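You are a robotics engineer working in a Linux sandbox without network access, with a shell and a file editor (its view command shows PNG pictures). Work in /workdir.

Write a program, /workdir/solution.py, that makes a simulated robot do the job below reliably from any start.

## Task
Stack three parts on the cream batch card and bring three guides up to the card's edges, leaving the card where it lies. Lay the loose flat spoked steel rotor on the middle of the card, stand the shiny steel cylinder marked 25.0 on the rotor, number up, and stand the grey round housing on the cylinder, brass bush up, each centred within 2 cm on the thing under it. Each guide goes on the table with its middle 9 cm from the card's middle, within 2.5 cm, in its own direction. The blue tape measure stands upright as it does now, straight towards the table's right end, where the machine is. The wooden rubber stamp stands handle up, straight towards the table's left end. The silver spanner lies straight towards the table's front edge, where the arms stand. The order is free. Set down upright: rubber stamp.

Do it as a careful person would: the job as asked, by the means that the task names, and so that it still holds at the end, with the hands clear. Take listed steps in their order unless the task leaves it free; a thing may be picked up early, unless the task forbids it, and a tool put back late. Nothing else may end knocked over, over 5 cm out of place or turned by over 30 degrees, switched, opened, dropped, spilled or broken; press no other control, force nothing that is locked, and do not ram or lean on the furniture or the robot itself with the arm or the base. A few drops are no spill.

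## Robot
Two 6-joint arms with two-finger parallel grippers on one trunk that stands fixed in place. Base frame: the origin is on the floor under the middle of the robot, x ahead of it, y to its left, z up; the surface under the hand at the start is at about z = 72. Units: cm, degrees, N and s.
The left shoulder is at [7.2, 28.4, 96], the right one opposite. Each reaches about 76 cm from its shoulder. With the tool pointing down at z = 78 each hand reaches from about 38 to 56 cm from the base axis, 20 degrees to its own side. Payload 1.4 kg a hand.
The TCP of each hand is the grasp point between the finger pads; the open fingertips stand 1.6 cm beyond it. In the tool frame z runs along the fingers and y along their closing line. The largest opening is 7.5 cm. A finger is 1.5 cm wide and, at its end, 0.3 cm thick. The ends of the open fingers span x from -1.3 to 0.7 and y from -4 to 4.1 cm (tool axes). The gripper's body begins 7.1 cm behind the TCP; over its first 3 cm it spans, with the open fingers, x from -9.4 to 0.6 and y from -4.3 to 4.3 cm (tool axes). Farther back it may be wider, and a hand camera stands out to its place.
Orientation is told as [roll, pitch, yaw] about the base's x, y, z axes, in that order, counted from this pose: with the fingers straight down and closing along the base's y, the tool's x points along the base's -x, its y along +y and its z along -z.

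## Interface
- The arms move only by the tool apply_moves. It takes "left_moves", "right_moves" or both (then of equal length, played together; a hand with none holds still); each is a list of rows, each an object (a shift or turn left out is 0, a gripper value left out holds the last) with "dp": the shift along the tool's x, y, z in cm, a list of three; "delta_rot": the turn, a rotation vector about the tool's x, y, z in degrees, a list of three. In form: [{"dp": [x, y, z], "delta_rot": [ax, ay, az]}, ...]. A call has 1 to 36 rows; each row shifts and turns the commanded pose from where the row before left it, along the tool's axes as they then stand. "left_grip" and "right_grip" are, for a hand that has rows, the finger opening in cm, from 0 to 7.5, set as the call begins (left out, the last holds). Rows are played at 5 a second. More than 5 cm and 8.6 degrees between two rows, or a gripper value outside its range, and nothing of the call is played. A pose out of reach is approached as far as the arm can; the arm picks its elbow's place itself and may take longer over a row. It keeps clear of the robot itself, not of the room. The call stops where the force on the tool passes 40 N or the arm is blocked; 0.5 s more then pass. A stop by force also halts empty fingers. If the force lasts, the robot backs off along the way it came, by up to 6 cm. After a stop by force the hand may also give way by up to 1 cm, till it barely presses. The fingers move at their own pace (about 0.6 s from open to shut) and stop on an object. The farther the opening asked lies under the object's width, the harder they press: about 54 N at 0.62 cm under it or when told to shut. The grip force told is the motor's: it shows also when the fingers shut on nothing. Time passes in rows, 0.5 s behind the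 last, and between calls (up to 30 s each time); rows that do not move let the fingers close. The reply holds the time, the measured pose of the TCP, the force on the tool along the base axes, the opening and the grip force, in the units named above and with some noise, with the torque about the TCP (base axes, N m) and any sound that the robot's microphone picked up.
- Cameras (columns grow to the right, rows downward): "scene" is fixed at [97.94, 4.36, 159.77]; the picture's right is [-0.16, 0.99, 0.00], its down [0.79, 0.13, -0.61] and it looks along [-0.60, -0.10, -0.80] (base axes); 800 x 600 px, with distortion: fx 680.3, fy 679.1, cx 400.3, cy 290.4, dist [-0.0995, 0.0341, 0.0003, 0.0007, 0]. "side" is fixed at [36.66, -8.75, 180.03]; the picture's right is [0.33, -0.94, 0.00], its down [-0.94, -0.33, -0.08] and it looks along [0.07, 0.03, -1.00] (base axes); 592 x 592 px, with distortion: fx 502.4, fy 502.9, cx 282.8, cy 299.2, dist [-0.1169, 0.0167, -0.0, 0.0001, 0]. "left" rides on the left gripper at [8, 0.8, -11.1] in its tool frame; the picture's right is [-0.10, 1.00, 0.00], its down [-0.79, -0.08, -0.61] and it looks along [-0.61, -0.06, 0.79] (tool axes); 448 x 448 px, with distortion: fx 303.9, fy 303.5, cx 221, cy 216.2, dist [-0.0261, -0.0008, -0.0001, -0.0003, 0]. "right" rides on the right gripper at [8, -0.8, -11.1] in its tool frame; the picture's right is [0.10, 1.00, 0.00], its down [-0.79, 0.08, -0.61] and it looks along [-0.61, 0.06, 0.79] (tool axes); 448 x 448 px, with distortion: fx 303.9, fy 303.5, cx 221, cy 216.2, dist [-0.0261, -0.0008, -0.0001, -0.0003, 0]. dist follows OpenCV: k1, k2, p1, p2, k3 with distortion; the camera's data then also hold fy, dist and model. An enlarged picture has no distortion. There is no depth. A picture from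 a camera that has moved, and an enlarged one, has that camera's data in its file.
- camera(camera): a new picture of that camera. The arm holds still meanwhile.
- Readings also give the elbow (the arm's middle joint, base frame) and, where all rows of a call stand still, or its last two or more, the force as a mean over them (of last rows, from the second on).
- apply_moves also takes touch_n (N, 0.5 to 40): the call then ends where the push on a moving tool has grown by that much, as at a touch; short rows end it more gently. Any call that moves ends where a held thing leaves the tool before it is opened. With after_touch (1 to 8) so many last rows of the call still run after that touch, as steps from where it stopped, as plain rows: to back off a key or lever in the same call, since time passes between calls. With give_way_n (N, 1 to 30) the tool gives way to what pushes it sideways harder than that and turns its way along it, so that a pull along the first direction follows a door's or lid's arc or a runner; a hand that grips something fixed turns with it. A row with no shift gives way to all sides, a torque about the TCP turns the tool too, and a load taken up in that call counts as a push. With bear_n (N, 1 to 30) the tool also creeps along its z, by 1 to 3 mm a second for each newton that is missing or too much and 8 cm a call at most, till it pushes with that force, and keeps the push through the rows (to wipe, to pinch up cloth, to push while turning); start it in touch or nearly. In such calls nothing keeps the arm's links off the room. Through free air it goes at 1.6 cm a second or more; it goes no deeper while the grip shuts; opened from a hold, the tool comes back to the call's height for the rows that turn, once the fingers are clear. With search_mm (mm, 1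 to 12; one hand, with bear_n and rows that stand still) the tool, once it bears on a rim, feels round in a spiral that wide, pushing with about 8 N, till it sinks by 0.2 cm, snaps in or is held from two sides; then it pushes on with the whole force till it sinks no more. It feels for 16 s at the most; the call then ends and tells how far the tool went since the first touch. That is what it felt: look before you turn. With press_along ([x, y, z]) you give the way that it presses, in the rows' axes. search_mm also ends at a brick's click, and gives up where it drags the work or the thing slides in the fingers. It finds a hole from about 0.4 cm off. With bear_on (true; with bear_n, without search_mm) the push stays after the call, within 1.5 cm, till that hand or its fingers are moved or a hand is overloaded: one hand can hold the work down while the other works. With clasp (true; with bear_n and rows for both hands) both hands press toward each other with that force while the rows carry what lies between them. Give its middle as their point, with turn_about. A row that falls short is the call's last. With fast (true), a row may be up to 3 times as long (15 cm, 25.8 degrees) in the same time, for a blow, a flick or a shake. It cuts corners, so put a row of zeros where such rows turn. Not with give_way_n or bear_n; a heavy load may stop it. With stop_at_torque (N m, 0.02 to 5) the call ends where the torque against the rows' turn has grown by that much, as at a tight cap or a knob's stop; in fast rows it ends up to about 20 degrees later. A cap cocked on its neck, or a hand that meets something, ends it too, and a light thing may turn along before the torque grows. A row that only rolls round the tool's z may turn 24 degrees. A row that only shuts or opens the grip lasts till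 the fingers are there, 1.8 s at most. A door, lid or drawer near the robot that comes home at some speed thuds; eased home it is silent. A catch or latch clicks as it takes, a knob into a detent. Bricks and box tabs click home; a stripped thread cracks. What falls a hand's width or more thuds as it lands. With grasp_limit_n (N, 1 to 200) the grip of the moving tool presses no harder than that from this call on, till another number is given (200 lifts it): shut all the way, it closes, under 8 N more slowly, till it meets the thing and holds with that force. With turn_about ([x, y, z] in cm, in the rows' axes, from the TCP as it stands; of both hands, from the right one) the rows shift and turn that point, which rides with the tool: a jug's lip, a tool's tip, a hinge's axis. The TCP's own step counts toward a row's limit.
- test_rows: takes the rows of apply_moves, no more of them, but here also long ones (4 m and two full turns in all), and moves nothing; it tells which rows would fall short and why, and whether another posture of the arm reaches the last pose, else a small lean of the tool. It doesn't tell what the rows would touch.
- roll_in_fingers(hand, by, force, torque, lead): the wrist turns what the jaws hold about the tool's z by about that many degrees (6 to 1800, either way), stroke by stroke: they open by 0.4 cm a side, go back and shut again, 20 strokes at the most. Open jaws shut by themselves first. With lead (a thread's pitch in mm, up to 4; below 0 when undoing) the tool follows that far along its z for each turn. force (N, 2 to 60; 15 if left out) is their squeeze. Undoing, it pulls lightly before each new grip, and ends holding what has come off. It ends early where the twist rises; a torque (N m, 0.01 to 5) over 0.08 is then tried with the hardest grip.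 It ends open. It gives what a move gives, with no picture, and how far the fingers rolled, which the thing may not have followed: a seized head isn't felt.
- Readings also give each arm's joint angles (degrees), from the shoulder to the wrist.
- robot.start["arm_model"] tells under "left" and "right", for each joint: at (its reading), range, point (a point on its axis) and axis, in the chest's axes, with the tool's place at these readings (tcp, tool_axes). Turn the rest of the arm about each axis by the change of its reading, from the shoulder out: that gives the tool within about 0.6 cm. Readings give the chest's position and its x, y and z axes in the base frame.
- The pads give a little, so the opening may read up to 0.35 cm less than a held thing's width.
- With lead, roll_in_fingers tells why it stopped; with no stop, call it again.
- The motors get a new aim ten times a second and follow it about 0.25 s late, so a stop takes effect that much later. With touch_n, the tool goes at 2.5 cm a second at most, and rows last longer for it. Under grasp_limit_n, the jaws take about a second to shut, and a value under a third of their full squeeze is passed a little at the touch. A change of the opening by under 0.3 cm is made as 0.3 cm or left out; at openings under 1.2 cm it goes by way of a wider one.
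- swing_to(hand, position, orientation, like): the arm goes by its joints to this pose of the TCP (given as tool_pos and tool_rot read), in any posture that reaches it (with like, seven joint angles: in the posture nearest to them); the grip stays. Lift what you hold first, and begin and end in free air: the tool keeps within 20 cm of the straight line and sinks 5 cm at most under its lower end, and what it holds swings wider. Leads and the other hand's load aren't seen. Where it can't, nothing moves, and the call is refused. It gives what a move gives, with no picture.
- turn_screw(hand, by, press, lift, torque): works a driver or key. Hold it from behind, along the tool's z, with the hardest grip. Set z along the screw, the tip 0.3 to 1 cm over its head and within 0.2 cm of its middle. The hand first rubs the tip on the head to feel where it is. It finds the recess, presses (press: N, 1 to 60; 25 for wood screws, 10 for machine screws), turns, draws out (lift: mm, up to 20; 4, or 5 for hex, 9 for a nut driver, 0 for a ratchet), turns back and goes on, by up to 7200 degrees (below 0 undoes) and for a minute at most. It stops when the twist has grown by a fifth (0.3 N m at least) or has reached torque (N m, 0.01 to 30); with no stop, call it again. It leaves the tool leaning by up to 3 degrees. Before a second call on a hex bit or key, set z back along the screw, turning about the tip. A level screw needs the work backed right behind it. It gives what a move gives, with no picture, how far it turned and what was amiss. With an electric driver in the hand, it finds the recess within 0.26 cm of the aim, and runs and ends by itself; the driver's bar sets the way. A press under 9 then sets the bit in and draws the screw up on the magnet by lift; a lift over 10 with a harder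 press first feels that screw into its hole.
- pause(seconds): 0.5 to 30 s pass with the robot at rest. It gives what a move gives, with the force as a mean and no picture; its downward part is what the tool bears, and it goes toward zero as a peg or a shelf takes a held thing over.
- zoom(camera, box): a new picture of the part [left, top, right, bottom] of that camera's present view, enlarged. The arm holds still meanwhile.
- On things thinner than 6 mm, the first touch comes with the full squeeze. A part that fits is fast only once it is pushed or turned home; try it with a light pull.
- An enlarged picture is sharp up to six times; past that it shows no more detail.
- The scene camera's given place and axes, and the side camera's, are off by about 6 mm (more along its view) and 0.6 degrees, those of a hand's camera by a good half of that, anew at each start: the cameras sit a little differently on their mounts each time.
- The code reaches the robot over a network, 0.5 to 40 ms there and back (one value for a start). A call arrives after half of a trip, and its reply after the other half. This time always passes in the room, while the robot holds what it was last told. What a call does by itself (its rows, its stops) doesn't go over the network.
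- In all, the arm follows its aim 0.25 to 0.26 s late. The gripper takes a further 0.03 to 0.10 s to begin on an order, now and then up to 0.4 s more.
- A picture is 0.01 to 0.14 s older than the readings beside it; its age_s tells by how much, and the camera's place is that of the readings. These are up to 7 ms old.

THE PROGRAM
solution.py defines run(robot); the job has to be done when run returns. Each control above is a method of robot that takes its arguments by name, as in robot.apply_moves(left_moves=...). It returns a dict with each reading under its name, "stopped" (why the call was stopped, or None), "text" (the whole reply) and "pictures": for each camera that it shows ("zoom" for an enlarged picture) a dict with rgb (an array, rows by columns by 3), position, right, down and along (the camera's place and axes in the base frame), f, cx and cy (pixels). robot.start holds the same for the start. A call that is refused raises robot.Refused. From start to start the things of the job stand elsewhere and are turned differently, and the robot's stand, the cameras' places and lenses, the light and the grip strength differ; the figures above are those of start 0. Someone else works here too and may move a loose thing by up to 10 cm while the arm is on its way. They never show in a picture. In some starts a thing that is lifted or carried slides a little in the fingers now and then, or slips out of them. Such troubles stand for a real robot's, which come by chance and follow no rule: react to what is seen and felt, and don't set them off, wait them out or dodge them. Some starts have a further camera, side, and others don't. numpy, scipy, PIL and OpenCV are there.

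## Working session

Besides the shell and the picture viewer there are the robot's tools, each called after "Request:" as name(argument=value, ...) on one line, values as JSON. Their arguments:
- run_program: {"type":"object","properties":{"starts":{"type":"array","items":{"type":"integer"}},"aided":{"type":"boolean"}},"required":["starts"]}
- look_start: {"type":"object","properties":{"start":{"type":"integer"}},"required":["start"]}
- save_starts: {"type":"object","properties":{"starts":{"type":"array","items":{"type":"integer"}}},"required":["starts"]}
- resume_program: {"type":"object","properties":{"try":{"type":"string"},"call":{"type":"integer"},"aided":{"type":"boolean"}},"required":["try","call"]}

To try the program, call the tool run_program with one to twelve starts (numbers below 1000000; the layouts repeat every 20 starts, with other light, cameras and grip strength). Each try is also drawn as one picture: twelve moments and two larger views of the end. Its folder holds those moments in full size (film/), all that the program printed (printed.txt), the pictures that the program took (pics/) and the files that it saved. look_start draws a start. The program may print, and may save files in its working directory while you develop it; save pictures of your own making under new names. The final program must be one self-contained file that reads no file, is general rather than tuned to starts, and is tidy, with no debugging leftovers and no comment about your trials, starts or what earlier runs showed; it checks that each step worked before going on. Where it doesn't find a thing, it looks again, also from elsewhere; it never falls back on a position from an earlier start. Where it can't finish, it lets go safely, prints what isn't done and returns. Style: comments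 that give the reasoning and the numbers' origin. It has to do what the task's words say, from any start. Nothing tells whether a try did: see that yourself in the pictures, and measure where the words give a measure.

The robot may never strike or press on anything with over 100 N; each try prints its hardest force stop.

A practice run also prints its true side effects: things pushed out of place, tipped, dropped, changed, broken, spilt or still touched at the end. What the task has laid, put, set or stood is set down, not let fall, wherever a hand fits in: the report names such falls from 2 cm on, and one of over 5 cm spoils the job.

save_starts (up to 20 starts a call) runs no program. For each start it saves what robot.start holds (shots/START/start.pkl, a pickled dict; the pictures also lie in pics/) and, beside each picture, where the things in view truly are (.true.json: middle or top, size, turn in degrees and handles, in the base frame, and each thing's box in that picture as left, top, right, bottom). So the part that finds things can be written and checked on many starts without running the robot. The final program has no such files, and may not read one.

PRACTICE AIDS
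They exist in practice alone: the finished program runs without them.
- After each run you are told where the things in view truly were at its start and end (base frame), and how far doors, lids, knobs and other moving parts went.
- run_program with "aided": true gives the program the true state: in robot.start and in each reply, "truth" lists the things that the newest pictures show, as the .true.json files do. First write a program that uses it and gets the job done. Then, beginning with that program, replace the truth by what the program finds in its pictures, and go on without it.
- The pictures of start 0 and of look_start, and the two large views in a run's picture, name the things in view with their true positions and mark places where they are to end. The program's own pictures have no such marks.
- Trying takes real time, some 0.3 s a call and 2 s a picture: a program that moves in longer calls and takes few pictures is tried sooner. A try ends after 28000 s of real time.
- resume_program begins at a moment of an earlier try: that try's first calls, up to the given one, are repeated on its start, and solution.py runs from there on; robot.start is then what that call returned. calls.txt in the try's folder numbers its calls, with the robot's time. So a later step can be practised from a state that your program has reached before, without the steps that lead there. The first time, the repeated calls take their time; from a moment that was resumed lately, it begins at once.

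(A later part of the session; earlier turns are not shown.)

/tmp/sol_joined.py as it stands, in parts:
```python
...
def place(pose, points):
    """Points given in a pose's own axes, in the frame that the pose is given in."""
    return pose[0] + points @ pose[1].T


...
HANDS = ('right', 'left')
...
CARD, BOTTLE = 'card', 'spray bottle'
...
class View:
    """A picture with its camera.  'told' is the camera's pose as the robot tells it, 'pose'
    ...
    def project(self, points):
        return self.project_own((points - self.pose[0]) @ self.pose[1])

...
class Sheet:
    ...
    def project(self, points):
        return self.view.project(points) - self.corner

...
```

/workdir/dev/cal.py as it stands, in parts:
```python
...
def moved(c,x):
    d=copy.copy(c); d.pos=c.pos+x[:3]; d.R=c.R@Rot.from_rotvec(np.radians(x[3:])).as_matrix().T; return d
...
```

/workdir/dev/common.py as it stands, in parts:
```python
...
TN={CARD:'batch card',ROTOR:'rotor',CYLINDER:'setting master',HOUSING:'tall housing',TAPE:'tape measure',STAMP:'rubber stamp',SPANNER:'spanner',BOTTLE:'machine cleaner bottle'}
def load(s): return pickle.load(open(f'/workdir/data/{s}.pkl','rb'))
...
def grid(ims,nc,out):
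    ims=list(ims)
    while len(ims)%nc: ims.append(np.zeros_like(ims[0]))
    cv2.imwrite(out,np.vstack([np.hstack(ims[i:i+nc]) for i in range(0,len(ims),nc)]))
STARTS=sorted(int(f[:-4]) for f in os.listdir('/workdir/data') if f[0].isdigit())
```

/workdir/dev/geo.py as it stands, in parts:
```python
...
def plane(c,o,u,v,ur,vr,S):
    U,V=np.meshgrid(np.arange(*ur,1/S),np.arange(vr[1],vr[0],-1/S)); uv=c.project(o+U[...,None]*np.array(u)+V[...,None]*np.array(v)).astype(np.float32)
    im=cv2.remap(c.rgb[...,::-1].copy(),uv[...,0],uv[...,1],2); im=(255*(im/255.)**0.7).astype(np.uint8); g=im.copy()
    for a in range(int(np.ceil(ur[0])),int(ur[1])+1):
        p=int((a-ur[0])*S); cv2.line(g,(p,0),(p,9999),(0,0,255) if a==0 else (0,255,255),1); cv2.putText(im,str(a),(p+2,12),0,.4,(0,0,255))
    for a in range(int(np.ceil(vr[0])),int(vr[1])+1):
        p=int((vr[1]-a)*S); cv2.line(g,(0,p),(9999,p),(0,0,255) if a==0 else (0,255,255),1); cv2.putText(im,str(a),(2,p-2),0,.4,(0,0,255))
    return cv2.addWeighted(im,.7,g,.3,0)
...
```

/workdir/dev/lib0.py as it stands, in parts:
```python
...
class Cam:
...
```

View /workdir/dev/a.png

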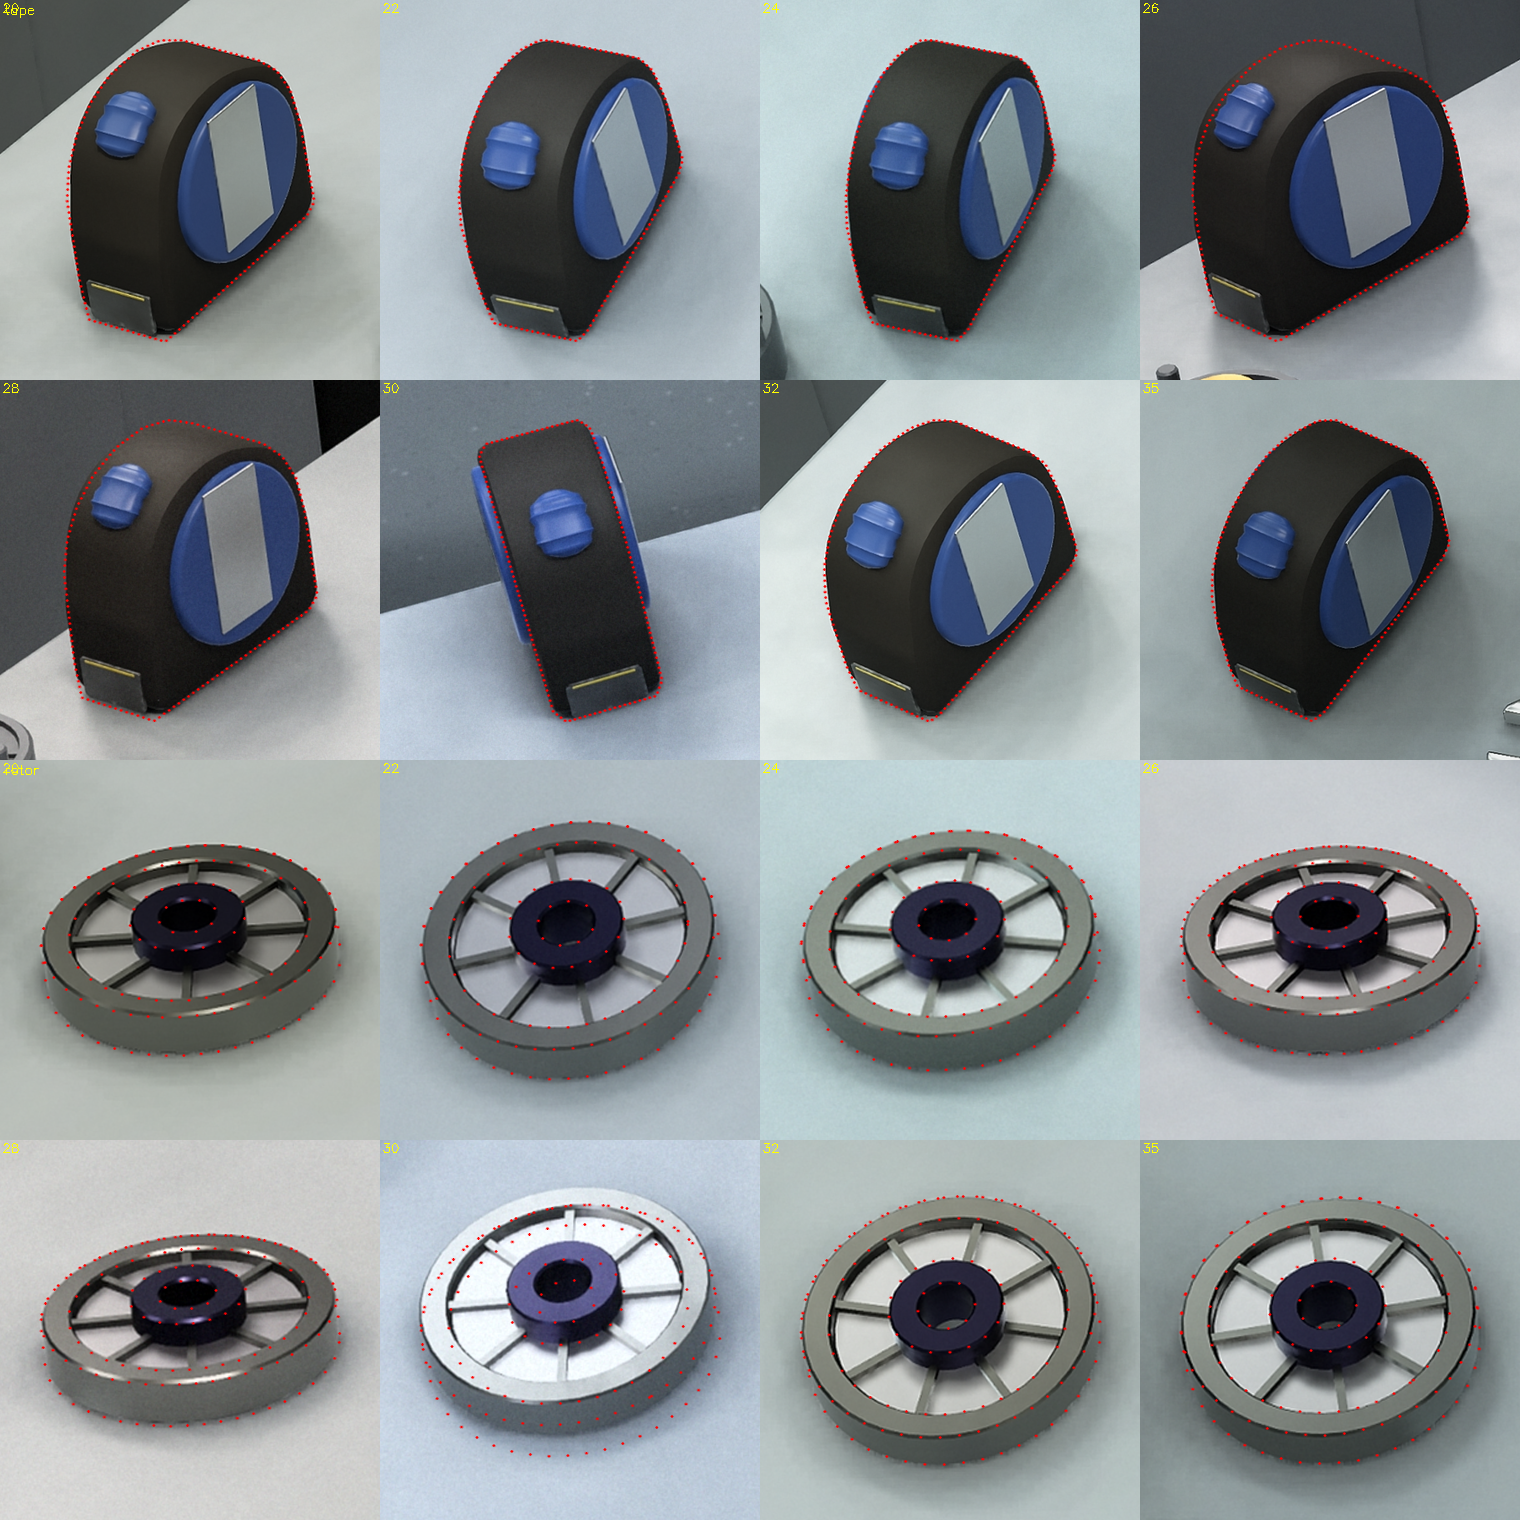

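```bash
cd /workdir/dev; cat > t.py <<'E'
from common import *
ims=[]
for s in STARTS:
    D=load(s); T=D['T']
    b=T.get(TN[BOTTLE])
    print(s, b and (b['centre'],b['yaw']), 'stamp',T['rubber stamp']['centre'][:2],'card',T['batch card']['centre'][:2], 'cam',np.round(D['scene']['position']))
    if TN[BOTTLE] in D['zooms'] and len(ims)<8: ims.append(cv2.resize(D['zooms'][TN[BOTTLE]]['rgb'][...,::-1],(390,390)))
grid(ims,4,'b.png')
a=cv2.imread('b.png')
im=[cv2.resize(load(s)['scene']['rgb'][...,::-1],(780,585)) for s in (21,36)]
cv2.imwrite('a.png',np.vstack([a,np.hstack(im)]))
E
python3 t.py
```

```text
20 ([61.0, 17.7, 83.2], -150.0) stamp [36.1, 13.8] card [63.8, -24.7] cam [140.  41. 154.]
21 ([61.0, 23.0, 83.2], -150.0) stamp [38.3, 26.1] card [55.6, -5.7] cam [ 96.   4. 164.]
22 None stamp [61.7, 22.1] card [52.4, -1.0] cam [109.  18. 155.]
23 None stamp [59.8, 13.7] card [66.3, -7.3] cam [ 85.  45. 164.]
24 ([61.0, 23.8, 83.2], -150.0) stamp [33.7, 10.9] card [59.3, -22.0] cam [129.  21. 178.]
25 ([61.1, 35.0, 83.2], -150.0) stamp [52.2, 13.6] card [58.2, -10.7] cam [ 85. -34. 167.]
26 ([56.0, 31.1, 83.2], -150.0) stamp [31.4, 27.0] card [44.1, 3.6] cam [101.  50. 135.]
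27 ([61.0, 18.4, 83.2], -150.0) stamp [49.6, 15.8] card [56.5, -27.7] cam [101. -25. 153.]
28 ([61.0, 24.2, 83.2], -150.0) stamp [45.0, 3.4] card [54.1, -6.7] cam [139.  55. 150.]
29 ([61.0, 18.6, 83.2], -150.0) stamp [42.0, 16.2] card [57.5, -24.2] cam [109.  -2. 151.]
30 ([66.0, 19.4, 83.2], -150.0) stamp [38.3, 5.5] card [57.3, -25.1] cam [111. -43. 142.]
31 ([56.0, 24.4, 83.2], -150.0) stamp [27.1, 16.9] card [51.9, -7.2] cam [106. -22. 146.]
32 ([61.0, 24.2, 83.2], -150.0) stamp [52.3, 14.0] card [55.1, -4.6] cam [ 95.  25. 161.]
33 ([61.0, 17.5, 83.2], -150.0) stamp [30.1, 12.1] card [61.0, -11.0] cam [102. -25. 155.]
35 ([56.0, 29.9, 83.2], -150.0) stamp [33.4, 18.2] card [56.7, -16.0] cam [ 86.  23. 164.]
36 ([56.0, 13.4, 83.2], -150.0) stamp [44.9, -9.7] card [57.2, -15.2] cam [ 65.  54. 151.]
38 ([66.0, 24.1, 83.2], -150.0) stamp [54.3, 8.7] card [64.1, -4.4] cam [140.  38. 167.]
39 ([56.0, 14.1, 83.2], -150.0) stamp [29.3, 5.5] card [47.9, -24.2] cam [112. -25. 136.]
```

View /workdir/dev/a.png

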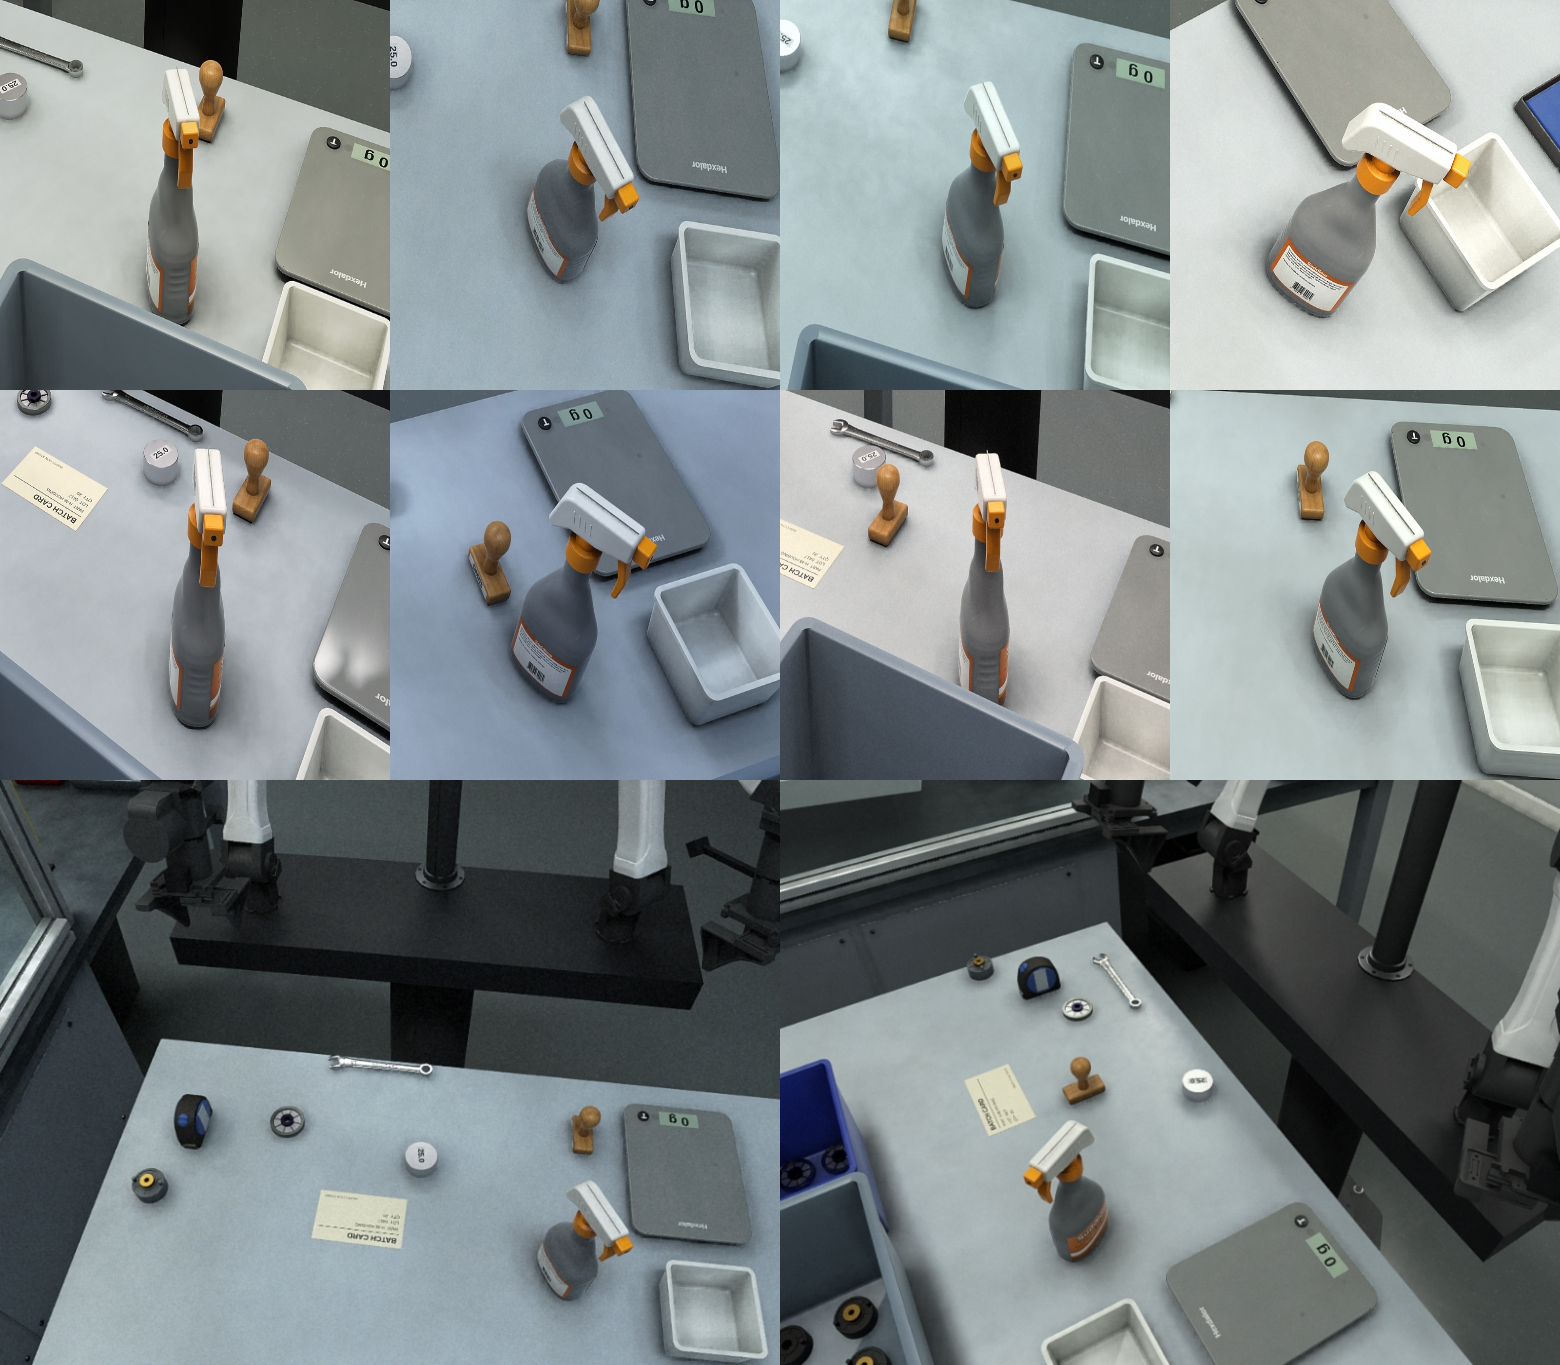

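```bash
cd /workdir; cat > dev/t.py <<'E'
import sys; sys.path.insert(0,'dev')
from geo import *
X=pickle.load(open('dev/scenecal.pkl','rb')); ims=[]
for s,side in ((25,0),(27,0),(39,0),(30,0),(26,1),(28,1)):
    D=load(s); c=moved(Cam(D['zooms']['machine cleaner bottle']),X[s]); o=np.array(D['T']['machine cleaner bottle']['centre']); o[2]=72
    a=np.radians(30+90*side); ims.append(plane(c,o,[np.cos(a),np.sin(a),0],[0,0,1],(-6.5,6.5),(-3,25),20))
a=np.hstack(ims); b=np.hstack([cv2.resize(load(s)['scene']['rgb'][...,::-1],(a.shape[1]//2,585)) for s in (22,23)])
cv2.imwrite('dev/a.png',np.vstack([a,b]))
E
python3 dev/t.py
```

```text
Traceback (most recent call last):
  File "/workdir/dev/t.py", line 5, in <module>
    D=load(s); c=moved(Cam(D['zooms']['machine cleaner bottle']),X[s]); o=np.array(D['T']['machine cleaner bottle']['centre']); o[2]=72
                                                                 ~^^^
KeyError: 25
```

View /workdir/dev/a.png

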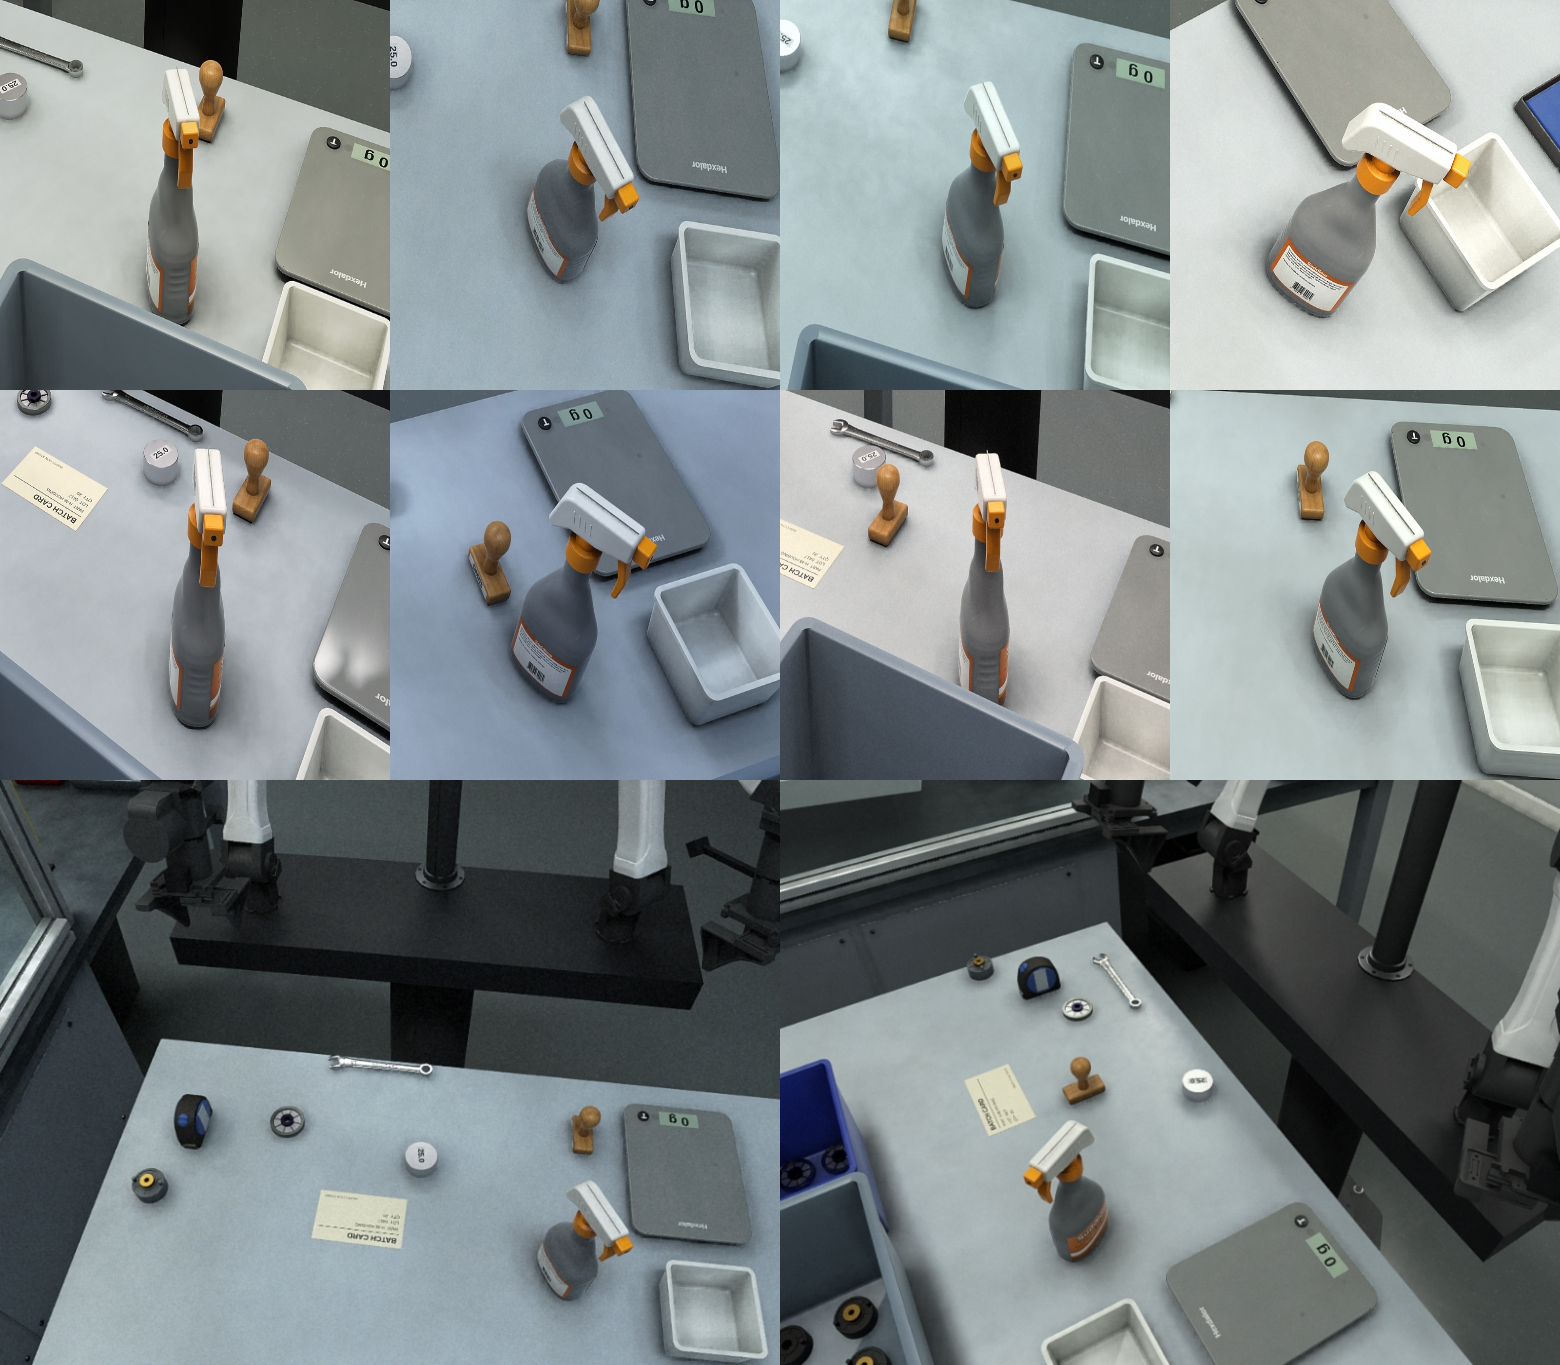

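```bash
cd /workdir; sed -i 's/X\[s\])/X.get(s,np.zeros(6)))/' dev/t.py; python3 dev/t.py && echo ok
```

```text
ok
```

View /workdir/dev/a.png

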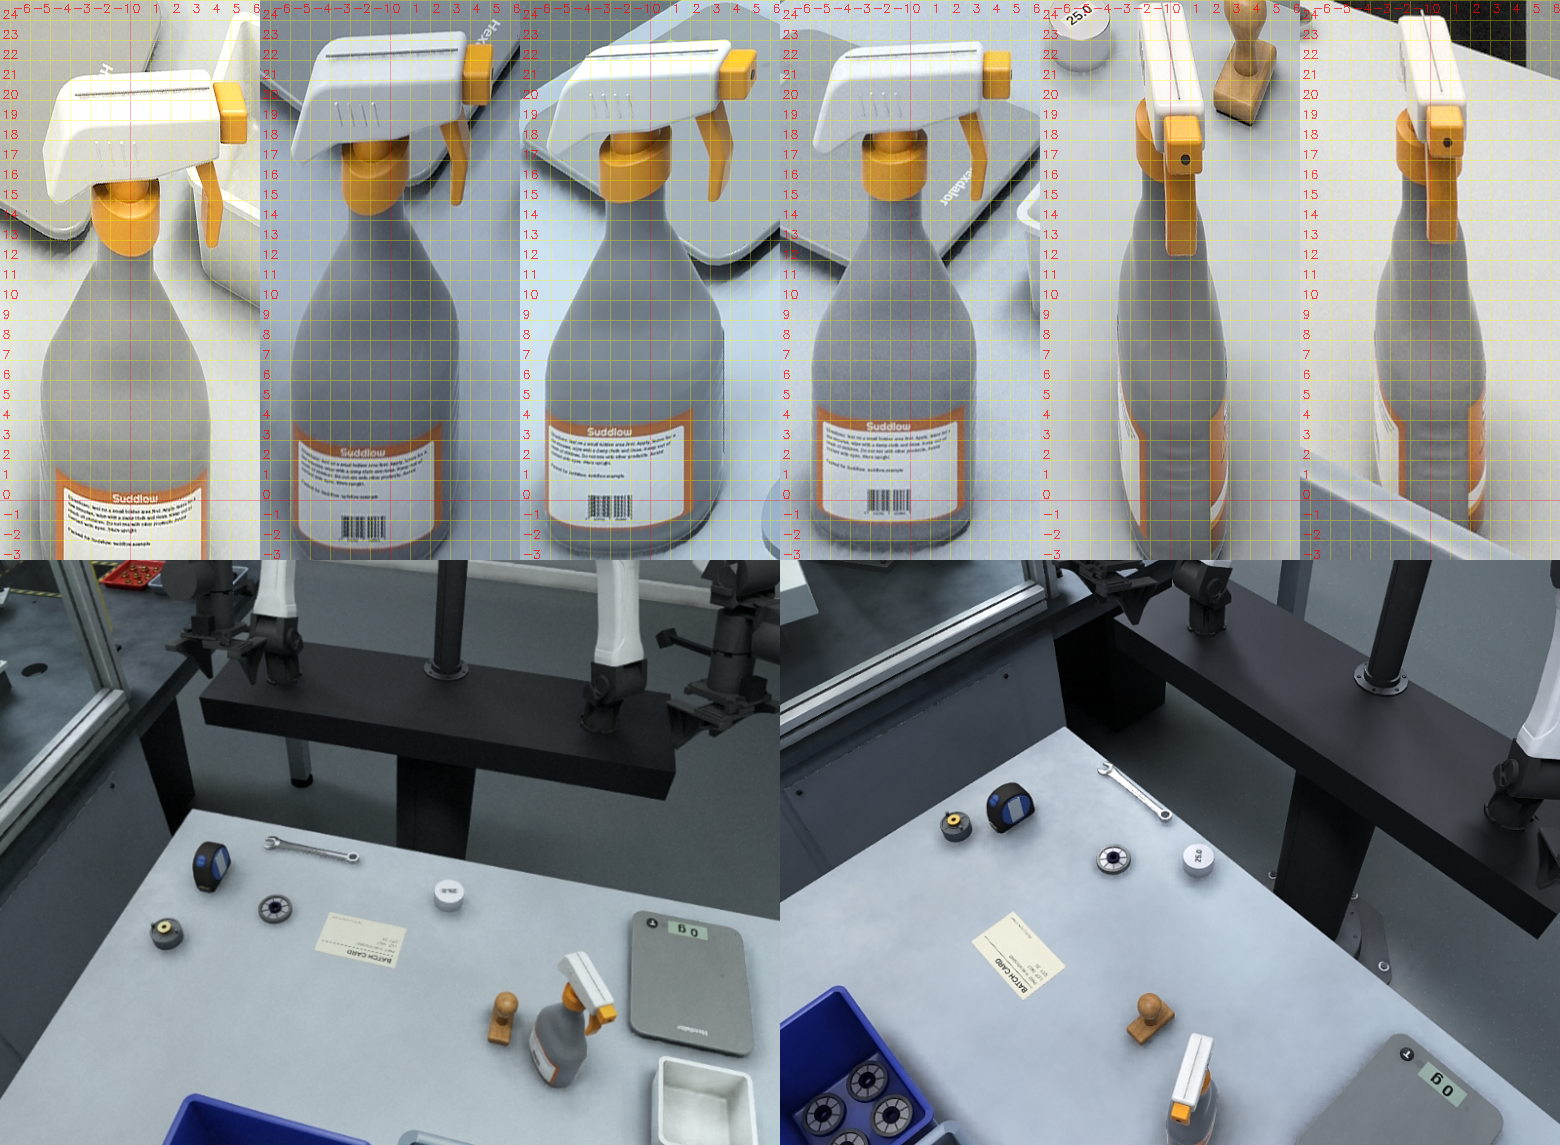

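```bash
cd /workdir/dev; cat > t.py <<'E'
from common import *
ims=[]
for s in (1,5):
    C=pickle.load(open(f'/workdir/runs/004_start{s}/cal.pkl','rb'))
    for h in HANDS:
        o=[o for o in C['out'] if o['h']==h][3]
        v=View(h,o['pic']); im=cv2.resize((255*(v.rgb[:300,:,::-1]/255.)**.6).astype(np.uint8),None,fx=1.7,fy=1.7,interpolation=cv2.INTER_CUBIC)
        for sg in (-1,1):
            for P in [(0.7,3.75,1.6),(-0.7,3.75,1.6),(0.7,4.05,1.6),(0.7,3.75,-2.3),(0.7,4.65,-2),(-5,3.75,-3.3),(0.7,6.4,-5),(0.7,3.75,-5)]:
                uv=v.project(place((o['p'],o['R']),np.array(P)*[1,sg,1])); cv2.circle(im,tuple(np.rint((uv+.5)*1.7-.5).astype(int)),2,(0,0,255),-1)
        ims.append(im)
grid(ims,2,'a.png')
E
python3 t.py
```

```text
(no output)
```

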